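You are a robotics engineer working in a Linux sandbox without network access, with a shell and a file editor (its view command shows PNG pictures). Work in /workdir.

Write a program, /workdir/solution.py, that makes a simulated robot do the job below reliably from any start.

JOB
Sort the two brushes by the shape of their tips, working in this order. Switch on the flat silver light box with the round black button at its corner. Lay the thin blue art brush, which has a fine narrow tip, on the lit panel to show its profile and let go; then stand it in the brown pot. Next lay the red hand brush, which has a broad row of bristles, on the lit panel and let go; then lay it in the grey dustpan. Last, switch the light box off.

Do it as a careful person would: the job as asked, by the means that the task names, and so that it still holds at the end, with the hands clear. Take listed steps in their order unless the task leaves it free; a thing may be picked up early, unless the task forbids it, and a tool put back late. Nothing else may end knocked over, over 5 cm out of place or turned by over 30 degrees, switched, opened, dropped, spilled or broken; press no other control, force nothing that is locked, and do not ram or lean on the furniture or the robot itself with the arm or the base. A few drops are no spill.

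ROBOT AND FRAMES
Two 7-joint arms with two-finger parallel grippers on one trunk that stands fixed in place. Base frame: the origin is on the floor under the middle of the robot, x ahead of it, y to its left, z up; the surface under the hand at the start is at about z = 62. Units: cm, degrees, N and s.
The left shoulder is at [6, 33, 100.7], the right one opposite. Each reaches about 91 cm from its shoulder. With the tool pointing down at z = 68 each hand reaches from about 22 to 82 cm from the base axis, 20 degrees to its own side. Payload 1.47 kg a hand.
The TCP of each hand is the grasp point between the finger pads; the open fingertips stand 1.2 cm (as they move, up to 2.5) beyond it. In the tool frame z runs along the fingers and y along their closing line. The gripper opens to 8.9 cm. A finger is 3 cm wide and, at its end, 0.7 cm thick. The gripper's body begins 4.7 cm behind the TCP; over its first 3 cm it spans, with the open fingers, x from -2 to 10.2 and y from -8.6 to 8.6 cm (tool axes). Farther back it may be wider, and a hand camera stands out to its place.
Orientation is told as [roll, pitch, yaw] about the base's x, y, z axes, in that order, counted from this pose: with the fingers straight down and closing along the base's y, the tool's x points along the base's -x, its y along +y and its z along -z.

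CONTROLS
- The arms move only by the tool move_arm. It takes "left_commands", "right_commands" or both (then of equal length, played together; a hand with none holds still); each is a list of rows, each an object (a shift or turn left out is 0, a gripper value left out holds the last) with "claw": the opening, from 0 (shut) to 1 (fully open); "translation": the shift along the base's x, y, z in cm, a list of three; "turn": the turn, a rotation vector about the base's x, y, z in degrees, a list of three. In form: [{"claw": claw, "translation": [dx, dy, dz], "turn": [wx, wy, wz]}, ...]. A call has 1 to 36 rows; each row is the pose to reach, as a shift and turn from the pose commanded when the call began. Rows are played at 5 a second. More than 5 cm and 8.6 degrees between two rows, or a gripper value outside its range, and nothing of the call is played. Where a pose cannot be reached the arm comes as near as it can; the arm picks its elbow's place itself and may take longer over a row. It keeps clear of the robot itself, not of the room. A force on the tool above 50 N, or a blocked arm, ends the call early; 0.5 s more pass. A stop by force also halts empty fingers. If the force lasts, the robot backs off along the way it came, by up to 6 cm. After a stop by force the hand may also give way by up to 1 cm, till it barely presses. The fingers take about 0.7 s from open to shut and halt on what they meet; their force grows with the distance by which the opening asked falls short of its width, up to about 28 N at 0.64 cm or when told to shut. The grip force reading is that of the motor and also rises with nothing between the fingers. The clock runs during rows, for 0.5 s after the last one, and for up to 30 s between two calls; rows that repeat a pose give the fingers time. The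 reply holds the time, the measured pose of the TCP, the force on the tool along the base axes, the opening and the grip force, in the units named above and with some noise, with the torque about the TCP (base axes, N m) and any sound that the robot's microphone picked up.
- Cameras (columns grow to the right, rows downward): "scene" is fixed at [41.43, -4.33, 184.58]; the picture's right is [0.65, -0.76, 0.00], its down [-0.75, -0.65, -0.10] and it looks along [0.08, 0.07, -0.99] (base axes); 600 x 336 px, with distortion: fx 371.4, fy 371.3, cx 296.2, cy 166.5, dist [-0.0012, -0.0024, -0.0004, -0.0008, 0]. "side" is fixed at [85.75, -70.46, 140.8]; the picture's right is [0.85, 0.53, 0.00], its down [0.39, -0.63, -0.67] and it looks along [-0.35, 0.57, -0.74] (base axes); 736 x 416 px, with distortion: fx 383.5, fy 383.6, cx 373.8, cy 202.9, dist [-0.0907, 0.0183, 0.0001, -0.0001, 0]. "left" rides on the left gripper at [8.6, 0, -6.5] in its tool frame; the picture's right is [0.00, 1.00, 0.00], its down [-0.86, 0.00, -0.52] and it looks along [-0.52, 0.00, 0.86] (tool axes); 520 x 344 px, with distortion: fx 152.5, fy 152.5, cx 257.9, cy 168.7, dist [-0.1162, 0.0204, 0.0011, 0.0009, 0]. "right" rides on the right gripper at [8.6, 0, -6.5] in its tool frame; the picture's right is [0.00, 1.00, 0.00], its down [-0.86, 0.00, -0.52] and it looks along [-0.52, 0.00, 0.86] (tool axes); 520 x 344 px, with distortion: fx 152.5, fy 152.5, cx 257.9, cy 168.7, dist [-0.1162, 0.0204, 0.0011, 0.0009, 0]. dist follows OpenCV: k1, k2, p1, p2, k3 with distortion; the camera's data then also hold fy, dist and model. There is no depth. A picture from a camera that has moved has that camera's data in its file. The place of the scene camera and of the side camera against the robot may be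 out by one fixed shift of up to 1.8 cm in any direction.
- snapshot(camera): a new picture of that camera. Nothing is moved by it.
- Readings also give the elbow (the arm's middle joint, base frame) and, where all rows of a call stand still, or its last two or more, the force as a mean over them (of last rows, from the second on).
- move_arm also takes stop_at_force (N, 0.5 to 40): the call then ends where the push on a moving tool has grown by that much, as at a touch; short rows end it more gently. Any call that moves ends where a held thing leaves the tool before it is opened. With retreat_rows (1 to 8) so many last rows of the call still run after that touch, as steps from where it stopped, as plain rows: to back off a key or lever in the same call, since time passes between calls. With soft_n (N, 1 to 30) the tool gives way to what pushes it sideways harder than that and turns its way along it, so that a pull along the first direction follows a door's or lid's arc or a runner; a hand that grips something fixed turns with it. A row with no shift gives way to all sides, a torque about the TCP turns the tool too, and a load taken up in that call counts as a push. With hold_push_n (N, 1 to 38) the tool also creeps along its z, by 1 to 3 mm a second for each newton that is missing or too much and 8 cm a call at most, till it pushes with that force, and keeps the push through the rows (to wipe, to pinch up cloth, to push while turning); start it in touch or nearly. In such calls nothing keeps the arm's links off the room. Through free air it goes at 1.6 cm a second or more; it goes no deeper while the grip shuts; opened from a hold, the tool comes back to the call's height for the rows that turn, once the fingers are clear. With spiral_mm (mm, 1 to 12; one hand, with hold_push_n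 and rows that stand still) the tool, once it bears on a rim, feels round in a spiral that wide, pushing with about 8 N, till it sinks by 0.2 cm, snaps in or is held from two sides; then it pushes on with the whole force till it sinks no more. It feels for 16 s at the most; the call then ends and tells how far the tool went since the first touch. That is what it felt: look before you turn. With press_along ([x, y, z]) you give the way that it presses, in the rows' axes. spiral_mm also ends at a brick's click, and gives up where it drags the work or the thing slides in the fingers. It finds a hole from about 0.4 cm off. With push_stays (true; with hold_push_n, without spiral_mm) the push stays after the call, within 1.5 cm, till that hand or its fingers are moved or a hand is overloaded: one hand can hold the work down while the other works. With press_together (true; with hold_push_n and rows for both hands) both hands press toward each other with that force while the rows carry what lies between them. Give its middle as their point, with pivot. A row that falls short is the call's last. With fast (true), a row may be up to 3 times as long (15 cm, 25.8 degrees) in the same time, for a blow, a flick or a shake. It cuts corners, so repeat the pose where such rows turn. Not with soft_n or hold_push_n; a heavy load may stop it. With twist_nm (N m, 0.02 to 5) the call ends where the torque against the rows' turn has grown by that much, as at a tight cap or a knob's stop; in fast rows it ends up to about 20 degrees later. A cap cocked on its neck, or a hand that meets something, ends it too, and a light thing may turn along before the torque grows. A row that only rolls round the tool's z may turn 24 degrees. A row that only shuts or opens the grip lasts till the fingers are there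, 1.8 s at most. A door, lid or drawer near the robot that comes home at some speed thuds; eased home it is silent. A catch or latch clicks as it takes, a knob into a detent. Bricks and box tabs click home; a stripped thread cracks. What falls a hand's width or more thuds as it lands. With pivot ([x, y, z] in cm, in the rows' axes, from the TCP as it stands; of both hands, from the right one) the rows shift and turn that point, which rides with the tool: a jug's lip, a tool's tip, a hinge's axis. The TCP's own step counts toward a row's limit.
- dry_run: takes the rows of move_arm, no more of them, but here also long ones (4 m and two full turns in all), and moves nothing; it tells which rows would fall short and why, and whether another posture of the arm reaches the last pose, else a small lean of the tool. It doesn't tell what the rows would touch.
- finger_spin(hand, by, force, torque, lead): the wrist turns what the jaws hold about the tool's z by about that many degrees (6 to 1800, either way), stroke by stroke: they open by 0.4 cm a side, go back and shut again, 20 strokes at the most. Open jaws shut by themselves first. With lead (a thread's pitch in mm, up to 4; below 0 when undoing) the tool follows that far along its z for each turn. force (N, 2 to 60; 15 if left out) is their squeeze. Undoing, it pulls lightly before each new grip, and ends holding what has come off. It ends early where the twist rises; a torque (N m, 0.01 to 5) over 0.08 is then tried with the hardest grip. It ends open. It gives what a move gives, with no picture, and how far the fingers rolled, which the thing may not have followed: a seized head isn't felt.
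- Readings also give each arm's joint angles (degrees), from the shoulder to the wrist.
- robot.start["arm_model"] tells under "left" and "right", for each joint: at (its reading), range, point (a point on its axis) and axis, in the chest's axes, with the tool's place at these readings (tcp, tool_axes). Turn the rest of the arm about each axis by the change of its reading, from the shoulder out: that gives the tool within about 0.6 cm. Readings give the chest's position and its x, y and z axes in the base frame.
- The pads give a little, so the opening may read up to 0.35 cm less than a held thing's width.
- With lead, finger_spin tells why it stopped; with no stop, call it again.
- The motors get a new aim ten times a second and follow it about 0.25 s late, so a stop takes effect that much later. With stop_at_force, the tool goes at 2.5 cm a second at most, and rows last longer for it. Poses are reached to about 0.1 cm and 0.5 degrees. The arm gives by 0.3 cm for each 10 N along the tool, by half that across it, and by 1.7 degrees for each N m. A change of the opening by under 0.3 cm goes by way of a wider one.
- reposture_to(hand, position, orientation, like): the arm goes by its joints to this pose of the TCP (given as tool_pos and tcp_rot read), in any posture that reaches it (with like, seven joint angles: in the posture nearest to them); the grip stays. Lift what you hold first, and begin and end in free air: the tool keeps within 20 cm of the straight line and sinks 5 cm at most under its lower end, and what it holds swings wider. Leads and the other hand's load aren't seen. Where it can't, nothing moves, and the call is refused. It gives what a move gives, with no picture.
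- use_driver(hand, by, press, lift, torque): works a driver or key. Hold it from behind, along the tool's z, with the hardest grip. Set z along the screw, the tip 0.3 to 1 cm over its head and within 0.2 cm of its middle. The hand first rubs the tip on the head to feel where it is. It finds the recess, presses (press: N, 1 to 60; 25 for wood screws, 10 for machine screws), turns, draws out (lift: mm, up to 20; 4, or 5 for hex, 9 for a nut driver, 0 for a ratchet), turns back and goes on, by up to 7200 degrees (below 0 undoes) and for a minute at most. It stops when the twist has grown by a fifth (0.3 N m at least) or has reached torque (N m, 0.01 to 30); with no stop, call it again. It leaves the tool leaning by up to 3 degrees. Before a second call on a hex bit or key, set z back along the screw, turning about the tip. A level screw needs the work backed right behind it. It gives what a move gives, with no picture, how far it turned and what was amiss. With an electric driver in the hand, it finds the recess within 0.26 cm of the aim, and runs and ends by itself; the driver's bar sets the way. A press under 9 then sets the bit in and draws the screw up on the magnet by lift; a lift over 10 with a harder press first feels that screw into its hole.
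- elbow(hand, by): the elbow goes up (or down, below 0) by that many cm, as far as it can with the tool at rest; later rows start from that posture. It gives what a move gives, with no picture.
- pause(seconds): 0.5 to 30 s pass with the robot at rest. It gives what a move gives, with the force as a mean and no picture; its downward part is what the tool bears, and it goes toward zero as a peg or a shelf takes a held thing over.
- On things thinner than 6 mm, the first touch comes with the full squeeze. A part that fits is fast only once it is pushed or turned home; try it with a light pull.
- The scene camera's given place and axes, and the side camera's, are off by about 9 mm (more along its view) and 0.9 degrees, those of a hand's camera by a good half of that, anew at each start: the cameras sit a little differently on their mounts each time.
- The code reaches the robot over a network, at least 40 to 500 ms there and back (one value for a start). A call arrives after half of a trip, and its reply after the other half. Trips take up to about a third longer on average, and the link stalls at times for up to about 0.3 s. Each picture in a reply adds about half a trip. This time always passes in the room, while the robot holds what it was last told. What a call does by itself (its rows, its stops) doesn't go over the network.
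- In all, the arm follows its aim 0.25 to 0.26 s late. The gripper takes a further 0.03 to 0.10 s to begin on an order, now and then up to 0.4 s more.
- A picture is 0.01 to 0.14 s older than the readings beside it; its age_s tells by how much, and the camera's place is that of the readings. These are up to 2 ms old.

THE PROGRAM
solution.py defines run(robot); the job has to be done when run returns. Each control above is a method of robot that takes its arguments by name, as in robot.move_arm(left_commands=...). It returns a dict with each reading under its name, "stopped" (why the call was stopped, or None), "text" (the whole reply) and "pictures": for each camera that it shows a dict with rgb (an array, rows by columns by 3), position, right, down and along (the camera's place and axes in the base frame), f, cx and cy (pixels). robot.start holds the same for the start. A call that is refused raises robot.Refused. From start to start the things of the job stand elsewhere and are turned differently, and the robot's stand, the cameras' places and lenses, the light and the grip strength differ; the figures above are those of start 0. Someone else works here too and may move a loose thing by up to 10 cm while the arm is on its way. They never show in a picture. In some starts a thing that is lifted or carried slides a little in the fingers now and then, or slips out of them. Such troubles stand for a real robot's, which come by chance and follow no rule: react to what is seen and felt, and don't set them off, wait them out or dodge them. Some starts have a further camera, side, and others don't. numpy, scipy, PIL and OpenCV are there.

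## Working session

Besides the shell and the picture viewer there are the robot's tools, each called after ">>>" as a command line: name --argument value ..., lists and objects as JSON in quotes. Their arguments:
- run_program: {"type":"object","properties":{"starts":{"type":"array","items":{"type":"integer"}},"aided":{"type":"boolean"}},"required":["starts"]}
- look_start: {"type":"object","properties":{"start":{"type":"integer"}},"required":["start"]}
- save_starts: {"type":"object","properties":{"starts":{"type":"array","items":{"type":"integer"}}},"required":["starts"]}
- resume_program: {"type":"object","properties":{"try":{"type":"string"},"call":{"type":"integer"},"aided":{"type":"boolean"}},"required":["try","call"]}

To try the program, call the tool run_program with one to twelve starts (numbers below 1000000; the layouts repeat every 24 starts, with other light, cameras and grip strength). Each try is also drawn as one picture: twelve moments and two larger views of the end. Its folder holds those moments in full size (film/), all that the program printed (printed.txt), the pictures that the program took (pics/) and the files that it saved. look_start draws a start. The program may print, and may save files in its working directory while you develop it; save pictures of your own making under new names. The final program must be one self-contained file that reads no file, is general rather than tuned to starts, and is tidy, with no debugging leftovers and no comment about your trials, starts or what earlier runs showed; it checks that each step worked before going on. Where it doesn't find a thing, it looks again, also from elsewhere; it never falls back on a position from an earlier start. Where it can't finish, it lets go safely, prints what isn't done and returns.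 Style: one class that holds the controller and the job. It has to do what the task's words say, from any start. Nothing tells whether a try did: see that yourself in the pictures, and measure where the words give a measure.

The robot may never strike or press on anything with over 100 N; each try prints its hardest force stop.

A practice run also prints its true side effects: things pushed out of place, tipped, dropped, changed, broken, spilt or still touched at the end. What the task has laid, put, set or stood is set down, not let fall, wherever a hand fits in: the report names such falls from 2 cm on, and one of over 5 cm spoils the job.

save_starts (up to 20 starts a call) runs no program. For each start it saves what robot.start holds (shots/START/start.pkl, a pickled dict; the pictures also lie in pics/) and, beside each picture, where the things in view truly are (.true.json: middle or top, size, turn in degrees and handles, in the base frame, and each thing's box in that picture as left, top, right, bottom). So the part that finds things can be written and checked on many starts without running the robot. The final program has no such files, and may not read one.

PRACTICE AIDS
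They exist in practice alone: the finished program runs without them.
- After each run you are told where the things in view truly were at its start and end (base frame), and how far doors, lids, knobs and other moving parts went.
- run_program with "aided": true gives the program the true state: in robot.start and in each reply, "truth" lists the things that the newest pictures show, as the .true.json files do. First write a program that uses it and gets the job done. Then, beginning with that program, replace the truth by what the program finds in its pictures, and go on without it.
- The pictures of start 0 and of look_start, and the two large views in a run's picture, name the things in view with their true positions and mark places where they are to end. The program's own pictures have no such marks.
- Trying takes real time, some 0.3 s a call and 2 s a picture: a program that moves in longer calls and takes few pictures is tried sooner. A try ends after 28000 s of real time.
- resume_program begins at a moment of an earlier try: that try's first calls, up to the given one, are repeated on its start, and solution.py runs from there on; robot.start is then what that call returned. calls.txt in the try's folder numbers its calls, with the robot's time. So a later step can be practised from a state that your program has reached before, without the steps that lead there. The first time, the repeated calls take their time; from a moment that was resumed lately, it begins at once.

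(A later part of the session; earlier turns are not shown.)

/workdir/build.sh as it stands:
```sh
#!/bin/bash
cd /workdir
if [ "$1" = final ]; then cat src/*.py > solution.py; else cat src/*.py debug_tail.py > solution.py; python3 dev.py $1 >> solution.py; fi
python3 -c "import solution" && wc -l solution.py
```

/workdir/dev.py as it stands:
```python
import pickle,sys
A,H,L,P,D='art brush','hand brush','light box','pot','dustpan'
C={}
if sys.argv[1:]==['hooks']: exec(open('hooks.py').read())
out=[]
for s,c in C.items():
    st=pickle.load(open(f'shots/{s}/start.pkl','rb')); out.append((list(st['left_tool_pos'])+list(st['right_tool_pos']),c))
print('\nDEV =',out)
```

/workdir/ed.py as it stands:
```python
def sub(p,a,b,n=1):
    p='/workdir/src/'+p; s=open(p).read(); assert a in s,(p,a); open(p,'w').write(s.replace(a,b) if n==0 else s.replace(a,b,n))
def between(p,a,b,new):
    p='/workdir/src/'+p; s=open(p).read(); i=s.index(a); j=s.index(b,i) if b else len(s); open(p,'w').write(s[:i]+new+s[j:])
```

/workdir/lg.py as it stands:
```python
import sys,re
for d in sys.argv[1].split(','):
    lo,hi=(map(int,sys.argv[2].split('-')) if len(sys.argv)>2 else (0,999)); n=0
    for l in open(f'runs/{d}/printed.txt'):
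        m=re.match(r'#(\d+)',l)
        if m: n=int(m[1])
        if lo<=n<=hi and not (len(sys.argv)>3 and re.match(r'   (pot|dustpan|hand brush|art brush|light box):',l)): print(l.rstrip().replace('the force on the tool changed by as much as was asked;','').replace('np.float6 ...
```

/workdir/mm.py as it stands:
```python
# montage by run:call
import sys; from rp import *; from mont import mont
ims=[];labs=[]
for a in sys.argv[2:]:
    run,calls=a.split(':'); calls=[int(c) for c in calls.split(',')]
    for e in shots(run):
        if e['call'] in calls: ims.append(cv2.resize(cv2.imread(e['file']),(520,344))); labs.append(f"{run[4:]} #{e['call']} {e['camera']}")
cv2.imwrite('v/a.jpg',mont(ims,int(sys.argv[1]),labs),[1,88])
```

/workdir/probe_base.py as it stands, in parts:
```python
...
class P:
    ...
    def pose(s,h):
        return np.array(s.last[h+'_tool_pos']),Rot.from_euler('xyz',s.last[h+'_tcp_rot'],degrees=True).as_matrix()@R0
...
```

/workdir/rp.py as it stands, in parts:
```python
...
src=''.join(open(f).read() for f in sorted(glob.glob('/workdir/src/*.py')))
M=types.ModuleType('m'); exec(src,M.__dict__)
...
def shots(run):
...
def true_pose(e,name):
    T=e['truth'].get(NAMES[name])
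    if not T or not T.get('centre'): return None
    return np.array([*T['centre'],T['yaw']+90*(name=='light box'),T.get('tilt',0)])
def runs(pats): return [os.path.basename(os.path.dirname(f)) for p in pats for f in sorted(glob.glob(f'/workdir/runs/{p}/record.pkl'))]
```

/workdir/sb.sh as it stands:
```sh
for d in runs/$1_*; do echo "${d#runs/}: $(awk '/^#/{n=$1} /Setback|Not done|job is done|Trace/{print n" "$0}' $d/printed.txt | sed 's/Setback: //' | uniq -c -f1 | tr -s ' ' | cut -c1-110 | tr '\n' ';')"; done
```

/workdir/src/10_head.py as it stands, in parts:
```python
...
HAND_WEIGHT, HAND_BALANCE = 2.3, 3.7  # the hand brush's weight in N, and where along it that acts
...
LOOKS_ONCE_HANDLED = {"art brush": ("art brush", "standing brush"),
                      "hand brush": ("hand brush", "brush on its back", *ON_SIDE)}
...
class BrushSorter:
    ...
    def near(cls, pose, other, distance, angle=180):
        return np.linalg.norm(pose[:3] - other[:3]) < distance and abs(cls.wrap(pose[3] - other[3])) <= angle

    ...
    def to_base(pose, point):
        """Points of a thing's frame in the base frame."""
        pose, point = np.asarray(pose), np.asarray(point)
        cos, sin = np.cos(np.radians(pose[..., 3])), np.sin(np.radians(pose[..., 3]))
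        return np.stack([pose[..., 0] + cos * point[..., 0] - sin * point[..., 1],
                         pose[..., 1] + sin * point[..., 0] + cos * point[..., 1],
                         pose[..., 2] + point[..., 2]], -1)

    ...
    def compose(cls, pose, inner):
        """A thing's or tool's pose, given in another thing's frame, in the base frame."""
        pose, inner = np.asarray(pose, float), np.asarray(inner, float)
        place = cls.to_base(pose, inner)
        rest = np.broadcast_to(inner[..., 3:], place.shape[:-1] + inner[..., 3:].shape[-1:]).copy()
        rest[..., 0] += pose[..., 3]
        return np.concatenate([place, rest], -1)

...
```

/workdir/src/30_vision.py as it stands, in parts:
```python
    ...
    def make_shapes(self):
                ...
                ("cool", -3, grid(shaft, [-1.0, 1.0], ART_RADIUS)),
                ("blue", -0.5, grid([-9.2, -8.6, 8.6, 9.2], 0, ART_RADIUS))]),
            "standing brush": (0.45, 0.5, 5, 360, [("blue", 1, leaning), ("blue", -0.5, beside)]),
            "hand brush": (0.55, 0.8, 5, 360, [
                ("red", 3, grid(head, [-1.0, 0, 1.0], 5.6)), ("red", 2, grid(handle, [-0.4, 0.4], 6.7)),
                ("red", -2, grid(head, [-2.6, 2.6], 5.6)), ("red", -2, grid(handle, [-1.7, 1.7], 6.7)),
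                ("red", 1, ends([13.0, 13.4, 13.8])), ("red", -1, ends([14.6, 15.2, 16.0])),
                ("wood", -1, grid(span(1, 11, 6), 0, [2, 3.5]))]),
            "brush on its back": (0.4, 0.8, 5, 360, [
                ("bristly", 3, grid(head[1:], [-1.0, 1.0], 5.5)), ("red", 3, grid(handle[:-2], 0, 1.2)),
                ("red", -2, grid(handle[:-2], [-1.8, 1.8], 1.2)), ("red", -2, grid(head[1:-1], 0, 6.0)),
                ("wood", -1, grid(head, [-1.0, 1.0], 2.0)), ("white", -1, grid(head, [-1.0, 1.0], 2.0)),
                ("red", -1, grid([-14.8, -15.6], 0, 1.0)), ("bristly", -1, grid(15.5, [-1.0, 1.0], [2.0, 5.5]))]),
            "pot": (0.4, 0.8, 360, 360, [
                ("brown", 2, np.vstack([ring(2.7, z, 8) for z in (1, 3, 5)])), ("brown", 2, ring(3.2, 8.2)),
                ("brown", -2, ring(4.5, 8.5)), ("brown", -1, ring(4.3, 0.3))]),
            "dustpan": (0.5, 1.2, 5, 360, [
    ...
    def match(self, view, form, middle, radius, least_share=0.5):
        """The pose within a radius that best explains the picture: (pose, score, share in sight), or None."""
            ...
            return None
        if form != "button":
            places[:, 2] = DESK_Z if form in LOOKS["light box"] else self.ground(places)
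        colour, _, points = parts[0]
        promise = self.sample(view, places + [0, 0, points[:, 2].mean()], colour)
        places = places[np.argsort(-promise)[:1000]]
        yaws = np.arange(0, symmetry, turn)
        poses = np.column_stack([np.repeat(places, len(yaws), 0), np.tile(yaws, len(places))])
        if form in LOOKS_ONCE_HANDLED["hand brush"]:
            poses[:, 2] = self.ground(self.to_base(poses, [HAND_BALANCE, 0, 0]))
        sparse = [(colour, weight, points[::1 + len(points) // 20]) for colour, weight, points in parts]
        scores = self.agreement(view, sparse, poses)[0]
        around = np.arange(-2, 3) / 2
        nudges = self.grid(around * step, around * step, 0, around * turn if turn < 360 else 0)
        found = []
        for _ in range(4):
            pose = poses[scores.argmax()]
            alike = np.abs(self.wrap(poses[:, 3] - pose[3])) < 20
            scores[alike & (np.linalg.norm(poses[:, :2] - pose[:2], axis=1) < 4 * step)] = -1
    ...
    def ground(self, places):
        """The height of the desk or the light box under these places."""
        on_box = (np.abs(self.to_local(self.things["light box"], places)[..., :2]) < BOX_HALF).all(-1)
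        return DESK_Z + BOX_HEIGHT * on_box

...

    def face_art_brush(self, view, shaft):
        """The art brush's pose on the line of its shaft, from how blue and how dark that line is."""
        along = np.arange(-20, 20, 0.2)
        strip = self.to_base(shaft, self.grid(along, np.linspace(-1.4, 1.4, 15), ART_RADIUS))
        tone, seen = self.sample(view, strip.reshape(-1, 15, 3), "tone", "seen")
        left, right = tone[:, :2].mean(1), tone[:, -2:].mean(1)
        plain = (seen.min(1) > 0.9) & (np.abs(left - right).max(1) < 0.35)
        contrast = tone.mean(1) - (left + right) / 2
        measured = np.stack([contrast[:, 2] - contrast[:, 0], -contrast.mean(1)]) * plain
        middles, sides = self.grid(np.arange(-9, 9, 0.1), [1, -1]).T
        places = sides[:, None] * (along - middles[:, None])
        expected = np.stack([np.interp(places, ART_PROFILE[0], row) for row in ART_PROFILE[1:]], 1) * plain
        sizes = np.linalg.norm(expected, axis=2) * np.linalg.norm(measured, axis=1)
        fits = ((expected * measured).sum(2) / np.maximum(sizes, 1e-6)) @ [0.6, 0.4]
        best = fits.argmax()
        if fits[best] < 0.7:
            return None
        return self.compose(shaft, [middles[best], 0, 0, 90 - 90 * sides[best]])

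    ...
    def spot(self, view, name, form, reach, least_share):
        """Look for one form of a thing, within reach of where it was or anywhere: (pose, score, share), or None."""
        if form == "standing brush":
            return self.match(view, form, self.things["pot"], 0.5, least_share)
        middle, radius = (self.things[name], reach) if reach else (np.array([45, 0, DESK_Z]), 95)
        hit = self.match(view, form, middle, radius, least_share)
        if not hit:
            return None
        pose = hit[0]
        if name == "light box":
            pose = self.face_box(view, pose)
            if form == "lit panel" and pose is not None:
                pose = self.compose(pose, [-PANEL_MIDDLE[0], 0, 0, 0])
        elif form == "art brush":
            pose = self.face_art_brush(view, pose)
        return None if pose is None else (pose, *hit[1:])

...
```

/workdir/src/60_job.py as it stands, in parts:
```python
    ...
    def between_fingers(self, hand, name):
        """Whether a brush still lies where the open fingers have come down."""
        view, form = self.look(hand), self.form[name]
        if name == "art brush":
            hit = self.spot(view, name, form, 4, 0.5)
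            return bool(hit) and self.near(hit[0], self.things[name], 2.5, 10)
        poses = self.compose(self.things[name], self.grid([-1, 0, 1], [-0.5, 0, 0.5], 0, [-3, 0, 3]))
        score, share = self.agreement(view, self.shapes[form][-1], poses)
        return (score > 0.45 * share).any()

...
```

```bash
cd /workdir; python3 lg.py 017_start23 20-45 | grep -v "^   \(pot\|dustpan\|hand brush\)" | cut -c1-200 | head -60; echo; python3 lg.py 018_start23 20-34 | grep -v "^   \(pot\|dustpan\|hand brush\)" | cut -c1-200
```

```text
#20 move l t48 p[42.86, 22.76, 64.5] r[0.1, 0.1, -90.7] F[0.0, 0.7, 0.2] w2.99 q[53, 39, -27, 137, 66, 18, 56] stopped in row 23 (left hand):  the commanded pose now l
#21 snap left
   between_fingers ['left', 'art brush'] -> False  (0.1s)
Setback: the art brush is not between the fingers
#22 move l t51 p[42.88, 22.64, 73.51] r[0.1, 0.2, -90.8] F[-0.1, -0.7, 0.0] w2.99 q[71, 23, -49, 144, 41, 26, 75]
#23 move l t54 p[42.76, 28.65, 88.9] r[0.1, -0.1, -89.8] F[-0.8, 0.7, -0.2] w8.87 q[127, 24, -122, 143, 26, 53, 76]
#24 snap left
   art brush: True [ 42.8  24.8  62.  270. ]  d1.0 sc [(0.81, 0.9), (0.74, 1.0)] err [-0.2 -0.2] 0 tilt 0
   plan_grasp ['art brush', 'light box'] -> ((2.630221020239855), 'left', array([2. , 0. , 2.6, 0. , 0. ]), 0)  (1.9s)
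#25 move l t59 p[42.68, 22.84, 76.52] r[-0.1, -0.2, -89.9] F[-0.2, 0.2, -0.1] w2.96 q[82, 19, -62, 146, 35, 30, 80]
#26 snap left
   art brush: True [ 42.9  24.7  62.  269.6]  d0.6 sc [(0.96, 1.0)] err [-0.1 -0.3] -0 tilt 0
#27 move l t62 p[42.78, 22.74, 73.56] r[-0.1, -0.1, -90.4] F[-0.2, 0.6, 0.9] w2.96 q[73, 24, -52, 144, 44, 27, 73]
#28 move l t67 p[42.85, 22.64, 64.51] r[-0.2, -0.1, -90.4] F[-1.3, 0.3, -0.4] w2.96 q[55, 39, -29, 137, 67, 20, 56] stopped in row 23 (left hand):  the commanded pose now l
#29 snap left
   between_fingers ['left', 'art brush'] -> False  (0.1s)
Setback: the art brush is not between the fingers
#30 move l t69 p[42.69, 22.92, 73.45] r[0.3, 0.0, -90.3] F[0.9, -0.2, -0.4] w2.96 q[72, 23, -50, 145, 43, 26, 74]
#31 move l t72 p[42.87, 28.7, 88.95] r[0.2, 0.0, -89.9] F[-0.4, 0.1, 0.6] w8.88 q[125, 25, -120, 143, 27, 53, 75]
#32 snap left
   art brush: True [ 42.8  24.6  62.  269.5]  d1.0 sc [(0.82, 0.9), (0.75, 1.0)] err [-0.2 -0.4] -1 tilt 0
   plan_grasp ['art brush', 'light box'] -> ((2.624668805679437), 'left', array([2. , 0. , 2.6, 0. , 0. ]), 0)  (1.8s)
#33 move l t76 p[42.73, 22.65, 76.68] r[0.1, 0.1, -90.3] F[0.8, 0.9, -0.4] w2.97 q[80, 16, -60, 146, 30, 29, 83]
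#34 snap left
   art brush: True [ 42.9  24.7  62.  269.6]  d0.6 sc [(0.98, 1.0)] err [-0.1 -0.3] -0 tilt 0
#35 move l t79 p[42.86, 22.74, 73.53] r[0.1, 0.1, -90.4] F[-0.1, -0.4, 0.4] w2.97 q[70, 22, -49, 145, 41, 26, 75]
#36 move l t85 p[42.83, 22.8, 64.5] r[0.1, 0.1, -90.4] F[-0.4, 0.4, -0.2] w2.97 q[51, 38, -26, 137, 64, 17, 57] stopped in row 23 (left hand):  the commanded pose now l
#37 snap left
   between_fingers ['left', 'art brush'] -> False  (0.1s)
Setback: the art brush is not between the fingers
#38 move l t87 p[42.9, 22.77, 73.35] r[0.1, 0.1, -90.3] F[0.2, -0.5, -1.0] w2.97 q[68, 22, -47, 145, 40, 25, 76]
#39 move l t90 p[43.0, 28.68, 89.04] r[0.0, -0.2, -89.8] F[-0.3, -0.2, 0.1] w8.85 q[72, -28, -63, 142, -30, 55, 121]
#40 snap left
   art brush: True [ 42.8  24.8  62.  269.8]  d1.0 sc [(0.81, 0.9), (0.73, 1.0)] err [-0.2 -0.2] -0 tilt 0
   plan_grasp ['art brush', 'light box'] -> ((2.6278133185331365), 'left', array([2. , 0. , 2.6, 0. , 0. ]), 0)  (1.8s)
#41 move l t95 p[42.77, 22.75, 76.52] r[0.0, 0.0, -90.2] F[-0.6, 0.7, -0.1] w3.03 q[131, -18, -119, 146, -33, 29, 129]
#42 snap left
   art brush: True [ 42.9  24.6  62.  269.6]  d0.6 sc [(0.98, 1.0)] err [-0.1 -0.4] -0 tilt 0
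#43 move l t98 p[42.88, 22.6, 73.48] r[0.1, 0.1, -90.2] F[0.1, 0.4, 0.1] w3.03 q[140, -24, -130, 144, -43, 27, 137]
#44 move l t103 p[42.88, 22.54, 64.5] r[0.0, 0.0, -90.2] F[-0.3, -1.0, 0.3] w3.03 q[154, -40, -148, 136, -70, 21, 157] stopped in row 23 (left hand):  the commanded pose now l
#45 snap left
   between_fingers ['left', 'art brush'] -> True  (0.1s)

#20 move l t49 p[42.91, 22.84, 64.5] r[0.1, 0.2, -90.4] F[0.2, 0.2, 0.5] w3.0 q[54, 39, -28, 137, 66, 19, 56] stopped in row 23 (left hand):  the commanded pose now l
#21 snap left
   between_fingers ['left', 'art brush'] -> True  (0.1s)
#22 move l t51 p[42.92, 22.83, 64.53] r[0.1, 0.2, -90.4] F[0.3, 0.0, 0.2] w0.92 q[54, 39, -28, 137, 66, 19, 56]
#23 move l t53 p[42.95, 22.76, 68.55] r[0.0, 0.2, -90.4] F[-0.2, 0.2, -1.3] w0.92 q[61, 32, -36, 141, 56, 22, 64]
   plan_ending ['light box'] -> ((2.2297705621277775), array([ 66.5,   7.9,  66.8, 615. ,   0. ]))  (0.5s)
#24 move l t58 p[66.47, 7.77, 74.72] r[-0.3, -0.1, -104.9] F[0.2, 0.8, 0.0] w0.92 q[46, 59, -36, 74, 37, 59, 79]
#25 move l t63 p[66.49, 7.81, 66.73] r[-0.3, -0.1, -104.9] F[0.4, -0.4, 0.0] w0.92 q[44, 68, -32, 71, 39, 52, 79] stopped in row 21 (left hand):  the commanded pose now l
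   set_down [] -> -0.07155694345891561  (0.0s)
#26 move l t65 p[66.48, 7.79, 66.73] r[-0.3, 0.0, -104.9] F[0.1, -1.3, 0.1] w2.97 q[44, 68, -32, 71, 39, 52, 79]
#27 move l t67 p[66.4, 7.75, 78.69] r[0.2, 0.2, -104.9] F[-0.8, 0.1, -0.4] w2.97 q[47, 54, -37, 75, 34, 61, 81]
#28 snap left
   art brush: True [ 67.1   9.7  64.2 256.1]  d0.6 sc [(0.98, 1.0), 0] err [ 0.1 -0.2] 1 tilt 0
   light box: False [ 72.    9.8  62.  360. ]  d3.4 sc [0, 0]
   plan_grasp ['art brush', 'pot'] -> ((3.0801189892355785), 'left', array([  1.4,   0. ,   2.9,   0. , -22. ]), 0)  (0.5s)
   plan_grasp ['art brush', 'pot'] -> ((3.0801189892355785), 'left', array([  1.4,   0. ,   2.9,   0. , -22. ]), 0)  (0.5s)
#29 move l t71 p[65.71, 4.05, 78.19] r[0.1, 21.9, -104.3] F[-0.4, 0.5, -1.0] w2.97 q[56, 66, -44, 61, 20, 70, 99]
#30 snap left
   art brush: True [ 67.    9.6  64.2 256.1]  d0.6 sc [(0.97, 1.0), 0] err [ 0.  -0.3] 1 tilt 0
#31 move l t74 p[65.89, 4.94, 75.38] r[0.1, 21.9, -104.2] F[0.3, 0.5, 0.1] w2.97 q[55, 68, -44, 63, 21, 66, 98]
#32 move l t79 p[66.7, 8.16, 67.09] r[0.1, 21.9, -104.3] F[0.6, -0.4, 0.7] w2.97 q[52, 76, -42, 64, 24, 58, 97] stopped in row 23 (left hand):  the commanded pose now l
#33 snap left
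   between_fingers ['left', 'art brush'] -> True  (0.1s)
#34 move l t81 p[66.71, 8.15, 67.1] r[0.1, 21.8, -104.3] F[-0.7, 0.9, 2.1] w0.91 q[52, 76, -42, 63, 24, 58, 97]
```

```bash
cd /workdir; cat > t9.py <<'E'
import sys; from rp import *
for run in runs(sys.argv[1:]):
    for e in shots(run):
        if 'between_fingers' not in e['why']: continue
        B,v,p=e['make'](); name='art brush'
        T=true_pose(e,name)
        o=B.pose(e['camera'])
        if name not in B.things or np.linalg.norm(o[:2]-B.things[name][:2])>10 or B.form[name]!=name: continue
        h=B.match(v,name,B.things[name],4,0.5)
        f=B.face_art_brush(v,h[0]) if h else None
        print(run,e['call'],'tool',o,'known',B.things[name],'hit',h and (h[0],round(h[1],2),round(h[2],2)),'faced',f)
E
python3 t9.py '018*'; python3 mm.py 2 018_start23:21,33
```

```text
018_start23 21 tool [ 42.9  22.8  64.5 269.6  -0.2] known [ 42.9  24.7  62.  269.5] hit (array([43.1, 27.4, 62. , 90.1]), 0.8, 0.9) faced [ 43.1  24.6  62.  270.1]
018_start23 33 tool [ 66.7   8.2  67.1 255.7 -21.9] known [ 67.    9.6  64.2 256.1] hit (array([67.9, 12.7, 64.2, 76.3]), 0.99, 1.0) faced [ 67.1   9.4  64.2 256.3]
018_start37 24 tool [  33.5   25.2   64.9 -134.8  -35. ] known [ 34.5  25.2  62.  270.7] hit (array([34.4, 28.3, 62. , 90.1]), 0.85, 0.89) faced [ 34.4  25.5  62.  270.1]
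018_start37 34 tool [  34.5   26.2   64.9 -124.8  -21.7] known [ 34.5  26.3  62.  235.7] hit (array([35.4, 27.6, 62. , 55.7]), 0.95, 1.0) faced [ 33.6  25.   62.  235.7]
018_start37 51 tool [ 64.    5.4  67.1 239.8 -21.8] known [ 64.8   6.6  64.2 239.6] hit (array([64.7,  6.3, 64.2, 59.8]), 1.0, 1.0) faced [ 64.8   6.5  64.2 239.8]
018_start38 23 tool [  37.5   21.7   64.9 -134.5  -21.8] known [ 37.6  21.8  62.  225.6] hit (array([39.4, 23.7, 62. , 45.3]), 0.98, 1.0) faced [ 37.5  21.7  62.  225.3]
018_start38 37 tool [ 65.    3.7  67.1 223.9 -22.1] known [ 67.3   5.8  64.2 224. ] hit (array([65.9,  4. , 64.2, 43.5]), 0.98, 0.99) faced [ 67.5   5.5  64.2 223.5]
018_start40 23 tool [  35.4   24.4   64.9 -121.4  -22. ] known [ 35.5  24.4  62.  238.6] hit (array([36.9, 26.8, 62. , 58.4]), 0.99, 1.0) faced [ 35.6  24.8  62.  238.4]
018_start40 38 tool [ 66.    1.6  67.1 241.3 -22. ] known [ 66.7   2.9  64.2 241.5] hit (array([67.9,  5.3, 64.2, 62. ]), 0.99, 1.0) faced [ 66.5   2.8  64.2 242. ]
```

View /workdir/v/a.jpg

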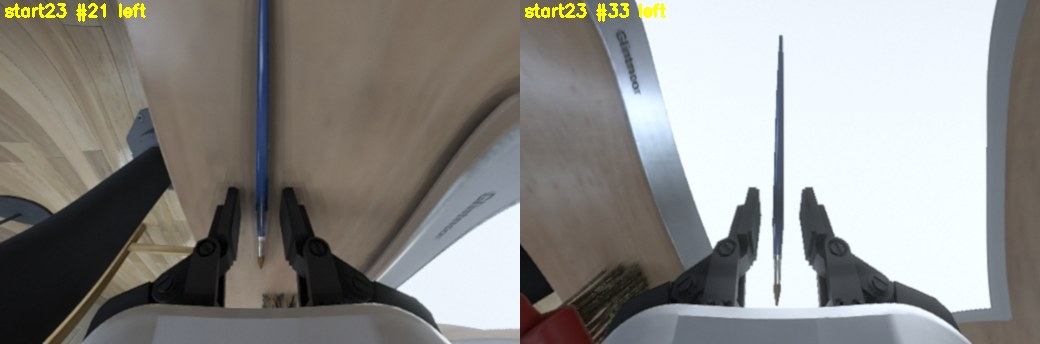

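```bash
cd /workdir; cat > t9.py <<'E'
import sys; from rp import *
import rp
s=rp.src.replace("        best = fits.argmax()\n","        best = fits.argmax(); print('   fit',round(fits[best],2),'plain',along[plain][[0,-1]],plain.sum(),'other',round(fits[(np.abs(middles-middles[best])>2.5)|(sides!=sides[best])].max(),2))\n")
exec(s,M.__dict__)
for run in runs(sys.argv[1:]):
    for e in shots(run):
        if 'between_fingers' not in e['why']: continue
        B,v,p=e['make'](); name='art brush'
        T=true_pose(e,name)
        o=B.pose(e['camera'])
        if name not in B.things or np.linalg.norm(o[:2]-B.things[name][:2])>10 or B.form[name]!=name: continue
        print(run,e['call'],o)
        h=B.match(v,name,B.things[name],4,0.5)
        f=B.face_art_brush(v,h[0]) if h else None
E
python3 t9.py '018*'
```

```text
018_start23 21 [ 42.9  22.8  64.5 269.6  -0.2]
   fit 0.97 plain [-20.    6.4] 103 other 0.95
018_start23 33 [ 66.7   8.2  67.1 255.7 -21.9]
   fit 0.99 plain [-14.8  10.4] 104 other 0.89
018_start37 24 [  33.5   25.2   64.9 -134.8  -35. ]
   fit 0.99 plain [-3.6 19.8] 111 other 0.97
018_start37 34 [  34.5   26.2   64.9 -124.8  -21.7]
   fit 0.97 plain [-11.2  14.6] 77 other 0.96
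018_start37 51 [ 64.    5.4  67.1 239.8 -21.8]
   fit 0.97 plain [-19.6  15.8] 115 other 0.92
018_start38 23 [  37.5   21.7   64.9 -134.5  -21.8]
   fit 0.96 plain [-12.   13.8] 94 other 0.9
018_start38 37 [ 65.    3.7  67.1 223.9 -22.1]
   fit 0.99 plain [-10.4  15.2] 101 other 0.93
018_start40 23 [  35.4   24.4   64.9 -121.4  -22. ]
   fit 0.96 plain [-8.2 12.6] 87 other 0.9
018_start40 38 [ 66.    1.6  67.1 241.3 -22. ]
   fit 0.92 plain [-12.   12.6] 98 other 0.85
```

```bash
cd /workdir; python3 - <<'E'
from ed import *
sub('30_vision.py','''    def face_art_brush(self, view, shaft):
        """The art brush's pose on the line of its shaft, from how blue and how dark that line is."""''','''    def art_brush_fits(self, view, shaft):
        """Poses of the art brush on the line of its shaft, and how well each fits the colours along it."""''')
sub('30_vision.py','''        best = fits.argmax()
        if fits[best] < 0.7:
            return None
        return self.compose(shaft, [middles[best], 0, 0, 90 - 90 * sides[best]])
''','''        return self.compose(shaft, np.column_stack([middles, 0 * middles, 0 * middles, 90 - 90 * sides])), fits
''')
sub('30_vision.py','''            pose = self.face_art_brush(view, pose)
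''','''            poses, fits = self.art_brush_fits(view, pose)
            pose = poses[fits.argmax()] if fits.max() > 0.7 else None
''')
sub('60_job.py','''            hit = self.spot(view, name, form, 4, 0.5)
            return bool(hit) and self.near(hit[0], self.things[name], 2.5, 10)
''','''            shaft = self.match(view, form, self.things[name], 4)
            if not shaft:
                return False
            poses, fits = self.art_brush_fits(view, shaft[0])
            return any(self.near(pose, self.things[name], 1.5, 10) for pose in poses[fits > fits.max() - 0.05])
''')
sub('30_vision.py','''        if form in LOOKS_ONCE_HANDLED["hand brush"]:
            poses[:, 2] = self.ground(self.to_base(poses, [HAND_BALANCE, 0, 0]))
''','''        if form in LOOKS_ONCE_HANDLED["hand brush"] and "hand brush" in self.handled:
            poses[:, 2] = np.maximum(*[self.ground(self.to_base(poses, [x, 0, 0])) for x in (HAND_BALANCE, 12)])
''')
sub('30_vision.py','"brush on its back": (0.4, 0.8','"brush on its back": (0.55, 0.8')
E
python3 ef.py '018*' | cut -c1-170
cat > t9.py <<'E'
import sys; from rp import *
for run in runs(sys.argv[1:]):
    for e in shots(run):
        if 'between_fingers' not in e['why']: continue
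        B,v,p=e['make'](); name='art brush'
        o=B.pose(e['camera'])
        if name not in B.things or np.linalg.norm(o[:2]-B.things[name][:2])>10 or B.form[name]!=name: continue
        B.look=lambda h:v; P=B.things[name].copy(); out=''
        for d in range(-10,11):
            B.things[name]=B.compose(P,[d,0,0,0]); out+='#' if B.between_fingers(e['camera'],name) else '.'
        print(run,e['call'],out)
E
python3 t9.py '018*'
```

```text
start23 49 tilt 0 0  [ 0.1  0.1 -3.9] -0 [(1.0, 1.0), 0, 0, 0]
start23 59 tilt 0 0  [-0.1  0.  -3.9] -0 [(0.99, 1.0), 0, 0, 0]
start23 62 tilt 0 0  [-0.5 -0.2 -3.9] 0 [(0.94, 0.96), 0, 0, 0]
start23 76 tilt 1 0  [ 0.  -0.2 -4.3] 0 [(0.97, 0.97), (0.66, 0.95), 0, 0]
start37 13 tilt 0 0  [ 0.6 -0.  -3.9] 0 [(0.98, 1.0), 0, (0.51, 1.0), 0]
start37 68 tilt 0 0  [ 0.3 -0.  -3.9] -0 [(1.0, 1.0), 0, 0, 0]
start37 79 tilt 177 1  [ 1.6  0.4 -3. ] 2 [0, (0.8, 1.0), 0, 0]
start37 96 tilt 177 1  [ 0.1  0.8 -3. ] 2 [0, (0.8, 1.0), 0, 0]
start37 98 tilt 177 1  [ 1.  -0.4 -3. ] -3 [0, (0.72, 0.99), 0, 0]
018_start38 10 0.0 NONE
start38 53 tilt 0 0  [ 0.6 -0.  -3.9] 0 [(0.94, 0.94), 0, (0.53, 0.97), 0]
start38 64 tilt 90 3  [-0.2  1.  -1.8] 0 [(0.62, 1.0), (0.8, 0.91), (0.64, 1.0), (0.96, 0.98)]
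start38 66 tilt 90 3  [-0.3  1.2 -1.8] 2 [(0.56, 0.79), (0.72, 1.0), (0.7, 0.97), (0.85, 0.9)]
start38 68 tilt 90 3  [ 0.2  1.1 -1.8] 1 [(0.55, 0.66), (0.68, 1.0), (0.63, 0.84), (0.87, 0.87)]
start38 78 tilt 90 3  [-0.1  1.3 -1.8] -0 [(0.48, 0.68), (0.65, 1.0), (0.57, 0.97), (0.8, 0.87)]
start38 80 tilt 90 3  [-1.   1.1 -1.8] 1 [(0.5, 0.63), (0.62, 1.0), (0.64, 1.0), (0.81, 0.87)]
start38 90 tilt 90 3  [-0.9  1.1 -1.8] 3 [(0.43, 0.63), (0.6, 0.96), (0.63, 1.0), (0.81, 0.87)]
start38 101 tilt 90 3  [-0.4  1.2 -1.8] 0 [(0.59, 1.0), (0.6, 1.0), (0.52, 1.0), (0.85, 1.0)]
start38 104 tilt 90 3  [-0.3  1.3 -1.8] -0 [(0.62, 0.97), (0.83, 1.0), (0.65, 1.0), (0.99, 1.0)]
start38 106 tilt 90 3  [-0.2  1.4 -1.8] 0 [(0.65, 1.0), (0.82, 1.0), (0.65, 1.0), (0.99, 1.0)]
start38 111 tilt 90 3  [-0.3  1.4 -1.8] 1 [(0.64, 1.0), (0.73, 1.0), (0.62, 1.0), (0.95, 1.0)]
start38 126 tilt 90 3  [-0.3  1.4 -1.8] 1 [(0.66, 1.0), (0.79, 1.0), (0.65, 1.0), (0.99, 1.0)]
start38 135 tilt 90 3  [-0.4  1.3 -1.8] 0 [(0.63, 1.0), (0.87, 1.0), (0.65, 1.0), (1.0, 1.0)]
start40 54 tilt 0 0  [ 0.8 -0.1 -3.9] -1 [(0.88, 0.89), (0.58, 0.96), 0, 0]
start40 64 tilt 0 0  [ 0.3 -0.2 -3.9] 0 [(0.87, 0.88), 0, 0, 0]
start40 78 tilt 177 1  [ 1.5  0.8 -3. ] 2 [0, (0.86, 1.0), 0, 0]
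start40 96 tilt 177 1  [-0.3  0.1 -3. ] -0 [0, (0.83, 1.0), (0.56, 1.0), (0.6, 1.0)]
start40 98 tilt 177 1  [ 1.9 -0.2 -3. ] -3 [0, (0.82, 0.93), (0.51, 1.0), 0]
018_start23 21 ....#########........
018_start23 33 ........#####........
018_start37 24 .....#########.......
018_start37 34 .....##########......
018_start37 51 ......#######........
018_start38 23 .......######........
018_start38 37 .......######........
018_start40 23 .......######........
018_start40 38 .......######........
```

```bash
cd /workdir; ./build.sh hooks
```

```text
1380 solution.py
```

>>> run_program --starts '[37,38,40]' --aided true

```text
start 37: the program ran to its end; ended at 277 s after 103 calls; force stops 0; side effects: none; picture: runs/019_start37/film.png
truly, at the start (base frame, cm): light box power button middle [53.0, -11.5, 64.2], slid to -0.0 (shut 0.0, open 0.2); art brush middle [34.3, 25.5, 62.5], turned -89.0 degrees; light box top top [67.9, 5.0, 64.2], turned -90.0 degrees; brush water pot middle [47.0, 44.7, 66.2], turned 112.0 degrees; hand brush middle [45.5, -0.1, 65.9], turned -81.0 degrees; dustpan middle [53.7, -31.9, 65.2], turned 4.0 degrees; paper blending stump middle [61.0, 38.0, 62.7], turned -90.0 degrees; light box middle [67.0, 5.0, 63.1], turned -90.0 degrees; desk lamp middle [75.5, 35.0, 84.8], turned -65.0 degrees
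truly, at the end (base frame, cm): light box power button middle [53.0, -11.5, 64.2], slid to -0.0 (shut 0.0, open 0.2); art brush middle [48.4, 48.1, 71.9], turned 73.0 degrees; light box top top [67.9, 5.0, 64.2], turned -90.0 degrees; brush water pot middle [47.0, 44.7, 66.2], turned 112.0 degrees; hand brush middle [70.5, 5.5, 67.2], turned -97.0 degrees; dustpan middle [53.7, -31.9, 65.2], turned 4.0 degrees
truly, parts that move: light box power button slides from 0 (shut) to 2 (open) mm: -0 at the start, -0 to 1.5 on the way, -0 at the end; top plan chest drawer slides from 0 (shut) to 613 (open) mm: 0 at the start, 0 to 0 on the way, 0 at the end; second plan chest drawer slides from 0 (shut) to 613 (open) mm: 0 at the start, 0 to 0 on the way, 0 at the end; third plan chest drawer slides from 0 (shut) to 613 (open) mm: 0 at the start, 0 to 0 on the way, 0 at the end; desk lamp switch slides from 0 (shut) to 2 (open) mm: -0 at the start, -0 to -0 on the way, -0 at the end; fourth plan chest drawer slides from 0 (shut) to 613 (open) mm: 0 at the start, 0 to 0 on the way, 0 at the end

start 38: the program ran to its end; ended at 317 s after 115 calls; force stops 0; side effects: none; picture: runs/019_start38/film.png
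truly, at the start (base frame, cm): light box power button middle [53.0, -16.5, 64.2], slid to -0.0 (shut 0.0, open 0.2); art brush middle [37.8, 21.8, 62.5], turned -135.0 degrees; light box top top [67.9, 0.0, 64.2], turned -90.0 degrees; brush water pot middle [42.2, 38.3, 66.2], turned -36.0 degrees; hand brush middle [36.2, -18.7, 65.9], turned 80.0 degrees; dustpan middle [65.1, -37.2, 65.2], turned -6.0 degrees; paper blending stump middle [61.0, 33.0, 62.7], turned -90.0 degrees; desk lamp middle [75.5, 30.0, 84.8], turned -65.0 degrees; light box middle [67.0, 0.0, 63.1], turned -90.0 degrees
truly, at the end (base frame, cm): light box power button middle [53.0, -16.5, 64.2], slid to -0.0 (shut 0.0, open 0.2); art brush middle [42.2, 42.0, 71.9], turned 85.0 degrees; light box top top [67.9, 0.0, 64.2], turned -90.0 degrees; brush water pot middle [42.2, 38.3, 66.2], turned -36.0 degrees; hand brush middle [76.2, -34.0, 65.6], turned -136.0 degrees; dustpan middle [65.1, -37.2, 65.2], turned -6.0 degrees
truly, parts that move: light box power button slides from 0 (shut) to 2 (open) mm: -0 at the start, -0 to 1.5 on the way, -0 at the end; top plan chest drawer slides from 0 (shut) to 613 (open) mm: 0 at the start, 0 to 0 on the way, 0 at the end; second plan chest drawer slides from 0 (shut) to 613 (open) mm: 0 at the start, 0 to 0 on the way, 0 at the end; third plan chest drawer slides from 0 (shut) to 613 (open) mm: 0 at the start, 0 to 0 on the way, 0 at the end; fourth plan chest drawer slides from 0 (shut) to 613 (open) mm: 0 at the start, 0 to 0 on the way, 0 at the end; desk lamp switch slides from 0 (shut) to 2 (open) mm: -0 at the start, -0 to -0 on the way, -0 at the end

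start 40: the program ran to its end; ended at 405 s after 151 calls; force stops 0; side effects: none; picture: runs/019_start40/film.png
truly, at the start (base frame, cm): light box power button middle [53.0, -16.5, 64.2], slid to -0.0 (shut 0.0, open 0.2); art brush middle [35.8, 24.6, 62.5], turned -121.0 degrees; light box top top [67.9, 0.0, 64.2], turned -90.0 degrees; brush water pot middle [48.4, 38.0, 66.2], turned 19.0 degrees; hand brush middle [37.7, -4.0, 65.9], turned -99.0 degrees; dustpan middle [59.2, -37.0, 65.2], turned 0.0 degrees; paper blending stump middle [61.0, 33.0, 62.7], turned -90.0 degrees; desk lamp middle [75.5, 30.0, 84.8], turned -65.0 degrees; light box middle [67.0, 0.0, 63.1], turned -90.0 degrees
truly, at the end (base frame, cm): light box power button middle [53.0, -16.5, 64.2], slid to -0.0 (shut 0.0, open 0.2); art brush middle [50.0, 41.4, 71.8], turned 69.0 degrees; light box top top [67.9, 0.0, 64.2], turned -90.0 degrees; brush water pot middle [48.4, 38.0, 66.2], turned 19.0 degrees; hand brush middle [62.6, 3.4, 67.2], turned -75.0 degrees; dustpan middle [59.2, -37.0, 65.2], turned 0.0 degrees
truly, parts that move: light box power button slides from 0 (shut) to 2 (open) mm: -0 at the start, -0 to 1.4 on the way, -0 at the end; top plan chest drawer slides from 0 (shut) to 613 (open) mm: 0 at the start, 0 to 0 on the way, 0 at the end; second plan chest drawer slides from 0 (shut) to 613 (open) mm: 0 at the start, 0 to 0 on the way, 0 at the end; third plan chest drawer slides from 0 (shut) to 613 (open) mm: 0 at the start, 0 to 0 on the way, 0 at the end; fourth plan chest drawer slides from 0 (shut) to 613 (open) mm: 0 at the start, 0 to 0 on the way, 0 at the end; desk lamp switch slides from 0 (shut) to 2 (open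) mm: -0 at the start, -0 to -0 on the way, -0 at the end
```

```bash
cd /workdir; ./sb.sh 019; python3 lg.py 019_start37 76-103 | grep -v "^   \(pot\|dustpan\|art brush\)" | cut -c1-190
```

```text
019_start37:  1 #75 the hand brush is not in the fingers; 5 #79 the hand brush is no longer where it was; 1 #103 Not done: lay the hand brush on the lit panel; lay the hand brush in the dustpan;
019_start38:  1 #63 the hand brush is not in the fingers; 1 #86 the dustpan is no longer where it was; 1 #115 The job is done.;
019_start40:  1 #75 the hand brush is not in the fingers; 1 #90 the hand brush was taken by its end; 1 #101 the hand brush was not seen to lie still; 1 #114 the hand brush was taken by its end; 2 #127 the dustpan is no longer where it was; 1 #151 Not done: lay the hand brush in the dustpan;
#76 move r t210 p[62.34, 0.87, 83.99] r[0.1, 0.1, 89.9] F[0.2, 0.3, 0.0] w8.89 q[22, 45, 13, 73, -10, 63, 127]
#77 snap right
   hand brush: True [ 70.8   3.7  64.2 265.8] brush on its back d0.8 sc [0, (0.79, 1.0), 0, 0] err [ 0.3 -1.8] 3 tilt 177
   plan_grasp ['hand brush', 'light box'] -> ((4.932046950627578), 'right', array([  5.5,  -0. ,   3.7, 180. ,  25. ]), 0)  (1.6s)
#78 move r t216 p[69.95, -6.79, 78.84] r[0.0, -25.0, 85.5] F[-0.2, 0.6, -1.1] w6.27 q[-2, 53, 26, 78, 5, 44, 104]
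#79 snap right
   hand brush: False [ 70.8   3.7  64.2 265.8] brush on its back dinf sc [0, 0, 0, 0]
Setback: the hand brush is no longer where it was
#80 move r t220 p[70.72, -8.22, 84.03] r[0.1, -19.9, 90.0] F[-0.4, 0.1, -0.5] w8.88 q[1, 51, 23, 70, 2, 56, 104]
#81 snap right
   hand brush: True [ 71.    5.5  64.2 266.1] brush on its back d1.0 sc [0, (0.58, 1.0), 0, 0] err [ 0.5 -0. ] 3 tilt 177
   plan_grasp ['hand brush', 'light box'] -> ((5.132441644855539), 'right', array([  5.5,  -0. ,   3.7, 180. ,  25. ]), 0)  (1.6s)
#82 move r t225 p[70.19, -5.08, 78.81] r[-0.2, -24.9, 86.2] F[-0.5, 0.3, 0.5] w6.28 q[1, 54, 25, 75, 5, 45, 105]
#83 snap right
   hand brush: False [ 71.    5.5  64.2 266.1] brush on its back dinf sc [0, 0, 0, 0]
Setback: the hand brush is no longer where it was
#84 move r t229 p[70.94, -6.51, 84.07] r[-0.2, -20.3, 89.8] F[0.9, -0.3, 1.0] w8.86 q[3, 52, 22, 68, 2, 56, 105]
#85 snap right
   hand brush: True [ 71.    5.7  64.2 266.5] brush on its back d0.9 sc [0, (0.56, 1.0), 0, 0] err [0.5 0.2] 3 tilt 177
   plan_grasp ['hand brush', 'light box'] -> ((5.197945300287114), 'right', array([  5.5,  -0. ,   3.7, 180. ,  25. ]), 0)  (1.6s)
#86 move r t235 p[70.38, -4.83, 78.81] r[0.3, -24.9, 86.4] F[-0.4, -0.1, 0.2] w6.26 q[1, 56, 26, 73, 4, 46, 106]
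#87 snap right
   hand brush: False [ 71.    5.7  64.2 266.5] brush on its back dinf sc [0, 0, 0, 0]
Setback: the hand brush is no longer where it was
#88 move r t238 p[71.02, -6.26, 83.97] r[0.1, -19.9, 89.9] F[-0.3, -0.1, -0.1] w8.89 q[3, 53, 23, 66, 1, 57, 106]
#89 snap right
   hand brush: True [ 70.9   5.6  64.2 266.2] brush on its back d0.9 sc [0, (0.63, 1.0), 0, 0] err [0.4 0.1] 3 tilt 177
   plan_grasp ['hand brush', 'light box'] -> ((5.134243299062314), 'right', array([  5.5,  -0. ,   3.7, 180. ,  25. ]), 0)  (1.6s)
#90 move r t244 p[70.21, -4.92, 78.85] r[0.1, -24.9, 85.8] F[0.3, -0.5, 0.1] w6.28 q[1, 55, 25, 75, 5, 45, 105]
#91 snap right
   hand brush: False [ 70.9   5.6  64.2 266.2] brush on its back dinf sc [0, 0, 0, 0]
Setback: the hand brush is no longer where it was
#92 move r t247 p[70.99, -6.42, 84.04] r[0.0, -19.9, 89.9] F[0.5, 0.2, 0.7] w8.9 q[4, 52, 22, 67, 2, 57, 106]
#93 snap right
   hand brush: True [ 71.    5.7  64.2 266.2] brush on its back d0.9 sc [0, (0.61, 1.0), 0, 0] err [0.5 0.2] 3 tilt 177
   plan_grasp ['hand brush', 'light box'] -> ((5.155786490365938), 'right', array([  5.5,  -0. ,   3.7, 180. ,  25. ]), 0)  (1.6s)
#94 move r t253 p[70.25, -4.89, 78.86] r[0.0, -25.0, 86.0] F[-0.4, -0.4, 0.2] w6.3 q[0, 55, 26, 75, 4, 45, 106]
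#95 snap right
   hand brush: False [ 71.    5.7  64.2 266.2] brush on its back dinf sc [0, 0, 0, 0]
Setback: the hand brush is no longer where it was
#96 move r t257 p[53.36, -11.76, 84.83] r[0.0, 0.0, 59.7] F[-0.1, 0.2, -0.4] w0.03 q[14, 18, 10, 115, -4, 47, 148]
#97 snap right
   light box: True [66.7  5.  62.   0.8]  d4.1 sc [(0.62, 0.73), (0.66, 0.69)] err [-0.3  0. ] 1 tilt 0
   glow [] -> 1.6945152282714844  (0.0s)
#98 move r t260 p[52.82, -11.58, 69.84] r[0.0, 0.0, 59.8] F[-0.6, -0.1, 0.1] w0.03 q[16, 36, 8, 117, -10, 28, 152]
#99 move r t263 p[52.84, -11.55, 66.64] r[0.0, 0.0, 59.8] F[-0.4, 0.1, 2.4] w0.03 q[18, 41, 6, 116, -10, 24, 152] stopped in row 12 (right hand):  the commanded pose now  heard: click
#100 move r t265 p[52.92, -11.68, 84.84] r[-0.2, -0.2, 60.2] F[0.7, -0.8, -0.2] w0.03 q[16, 17, 9, 116, -4, 47, 147]
#101 snap right
   glow [] -> 0.8055477738380432  (0.0s)
#102 move r t271 p[45.01, -22.4, 97.23] r[0.0, -0.1, -163.7] F[0.4, 0.1, 0.4] w8.89 q[8, -13, 7, 129, 2, 63, -2]
#103 move r t277 p[37.08, -33.06, 109.68] r[0.1, -0.1, -28.0] F[-1.1, -1.0, 0.8] w8.89 q[24, -34, -17, 125, -9, 88, -142]
Not done: lay the hand brush on the lit panel; lay the hand brush in the dustpan
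.
.
.
```

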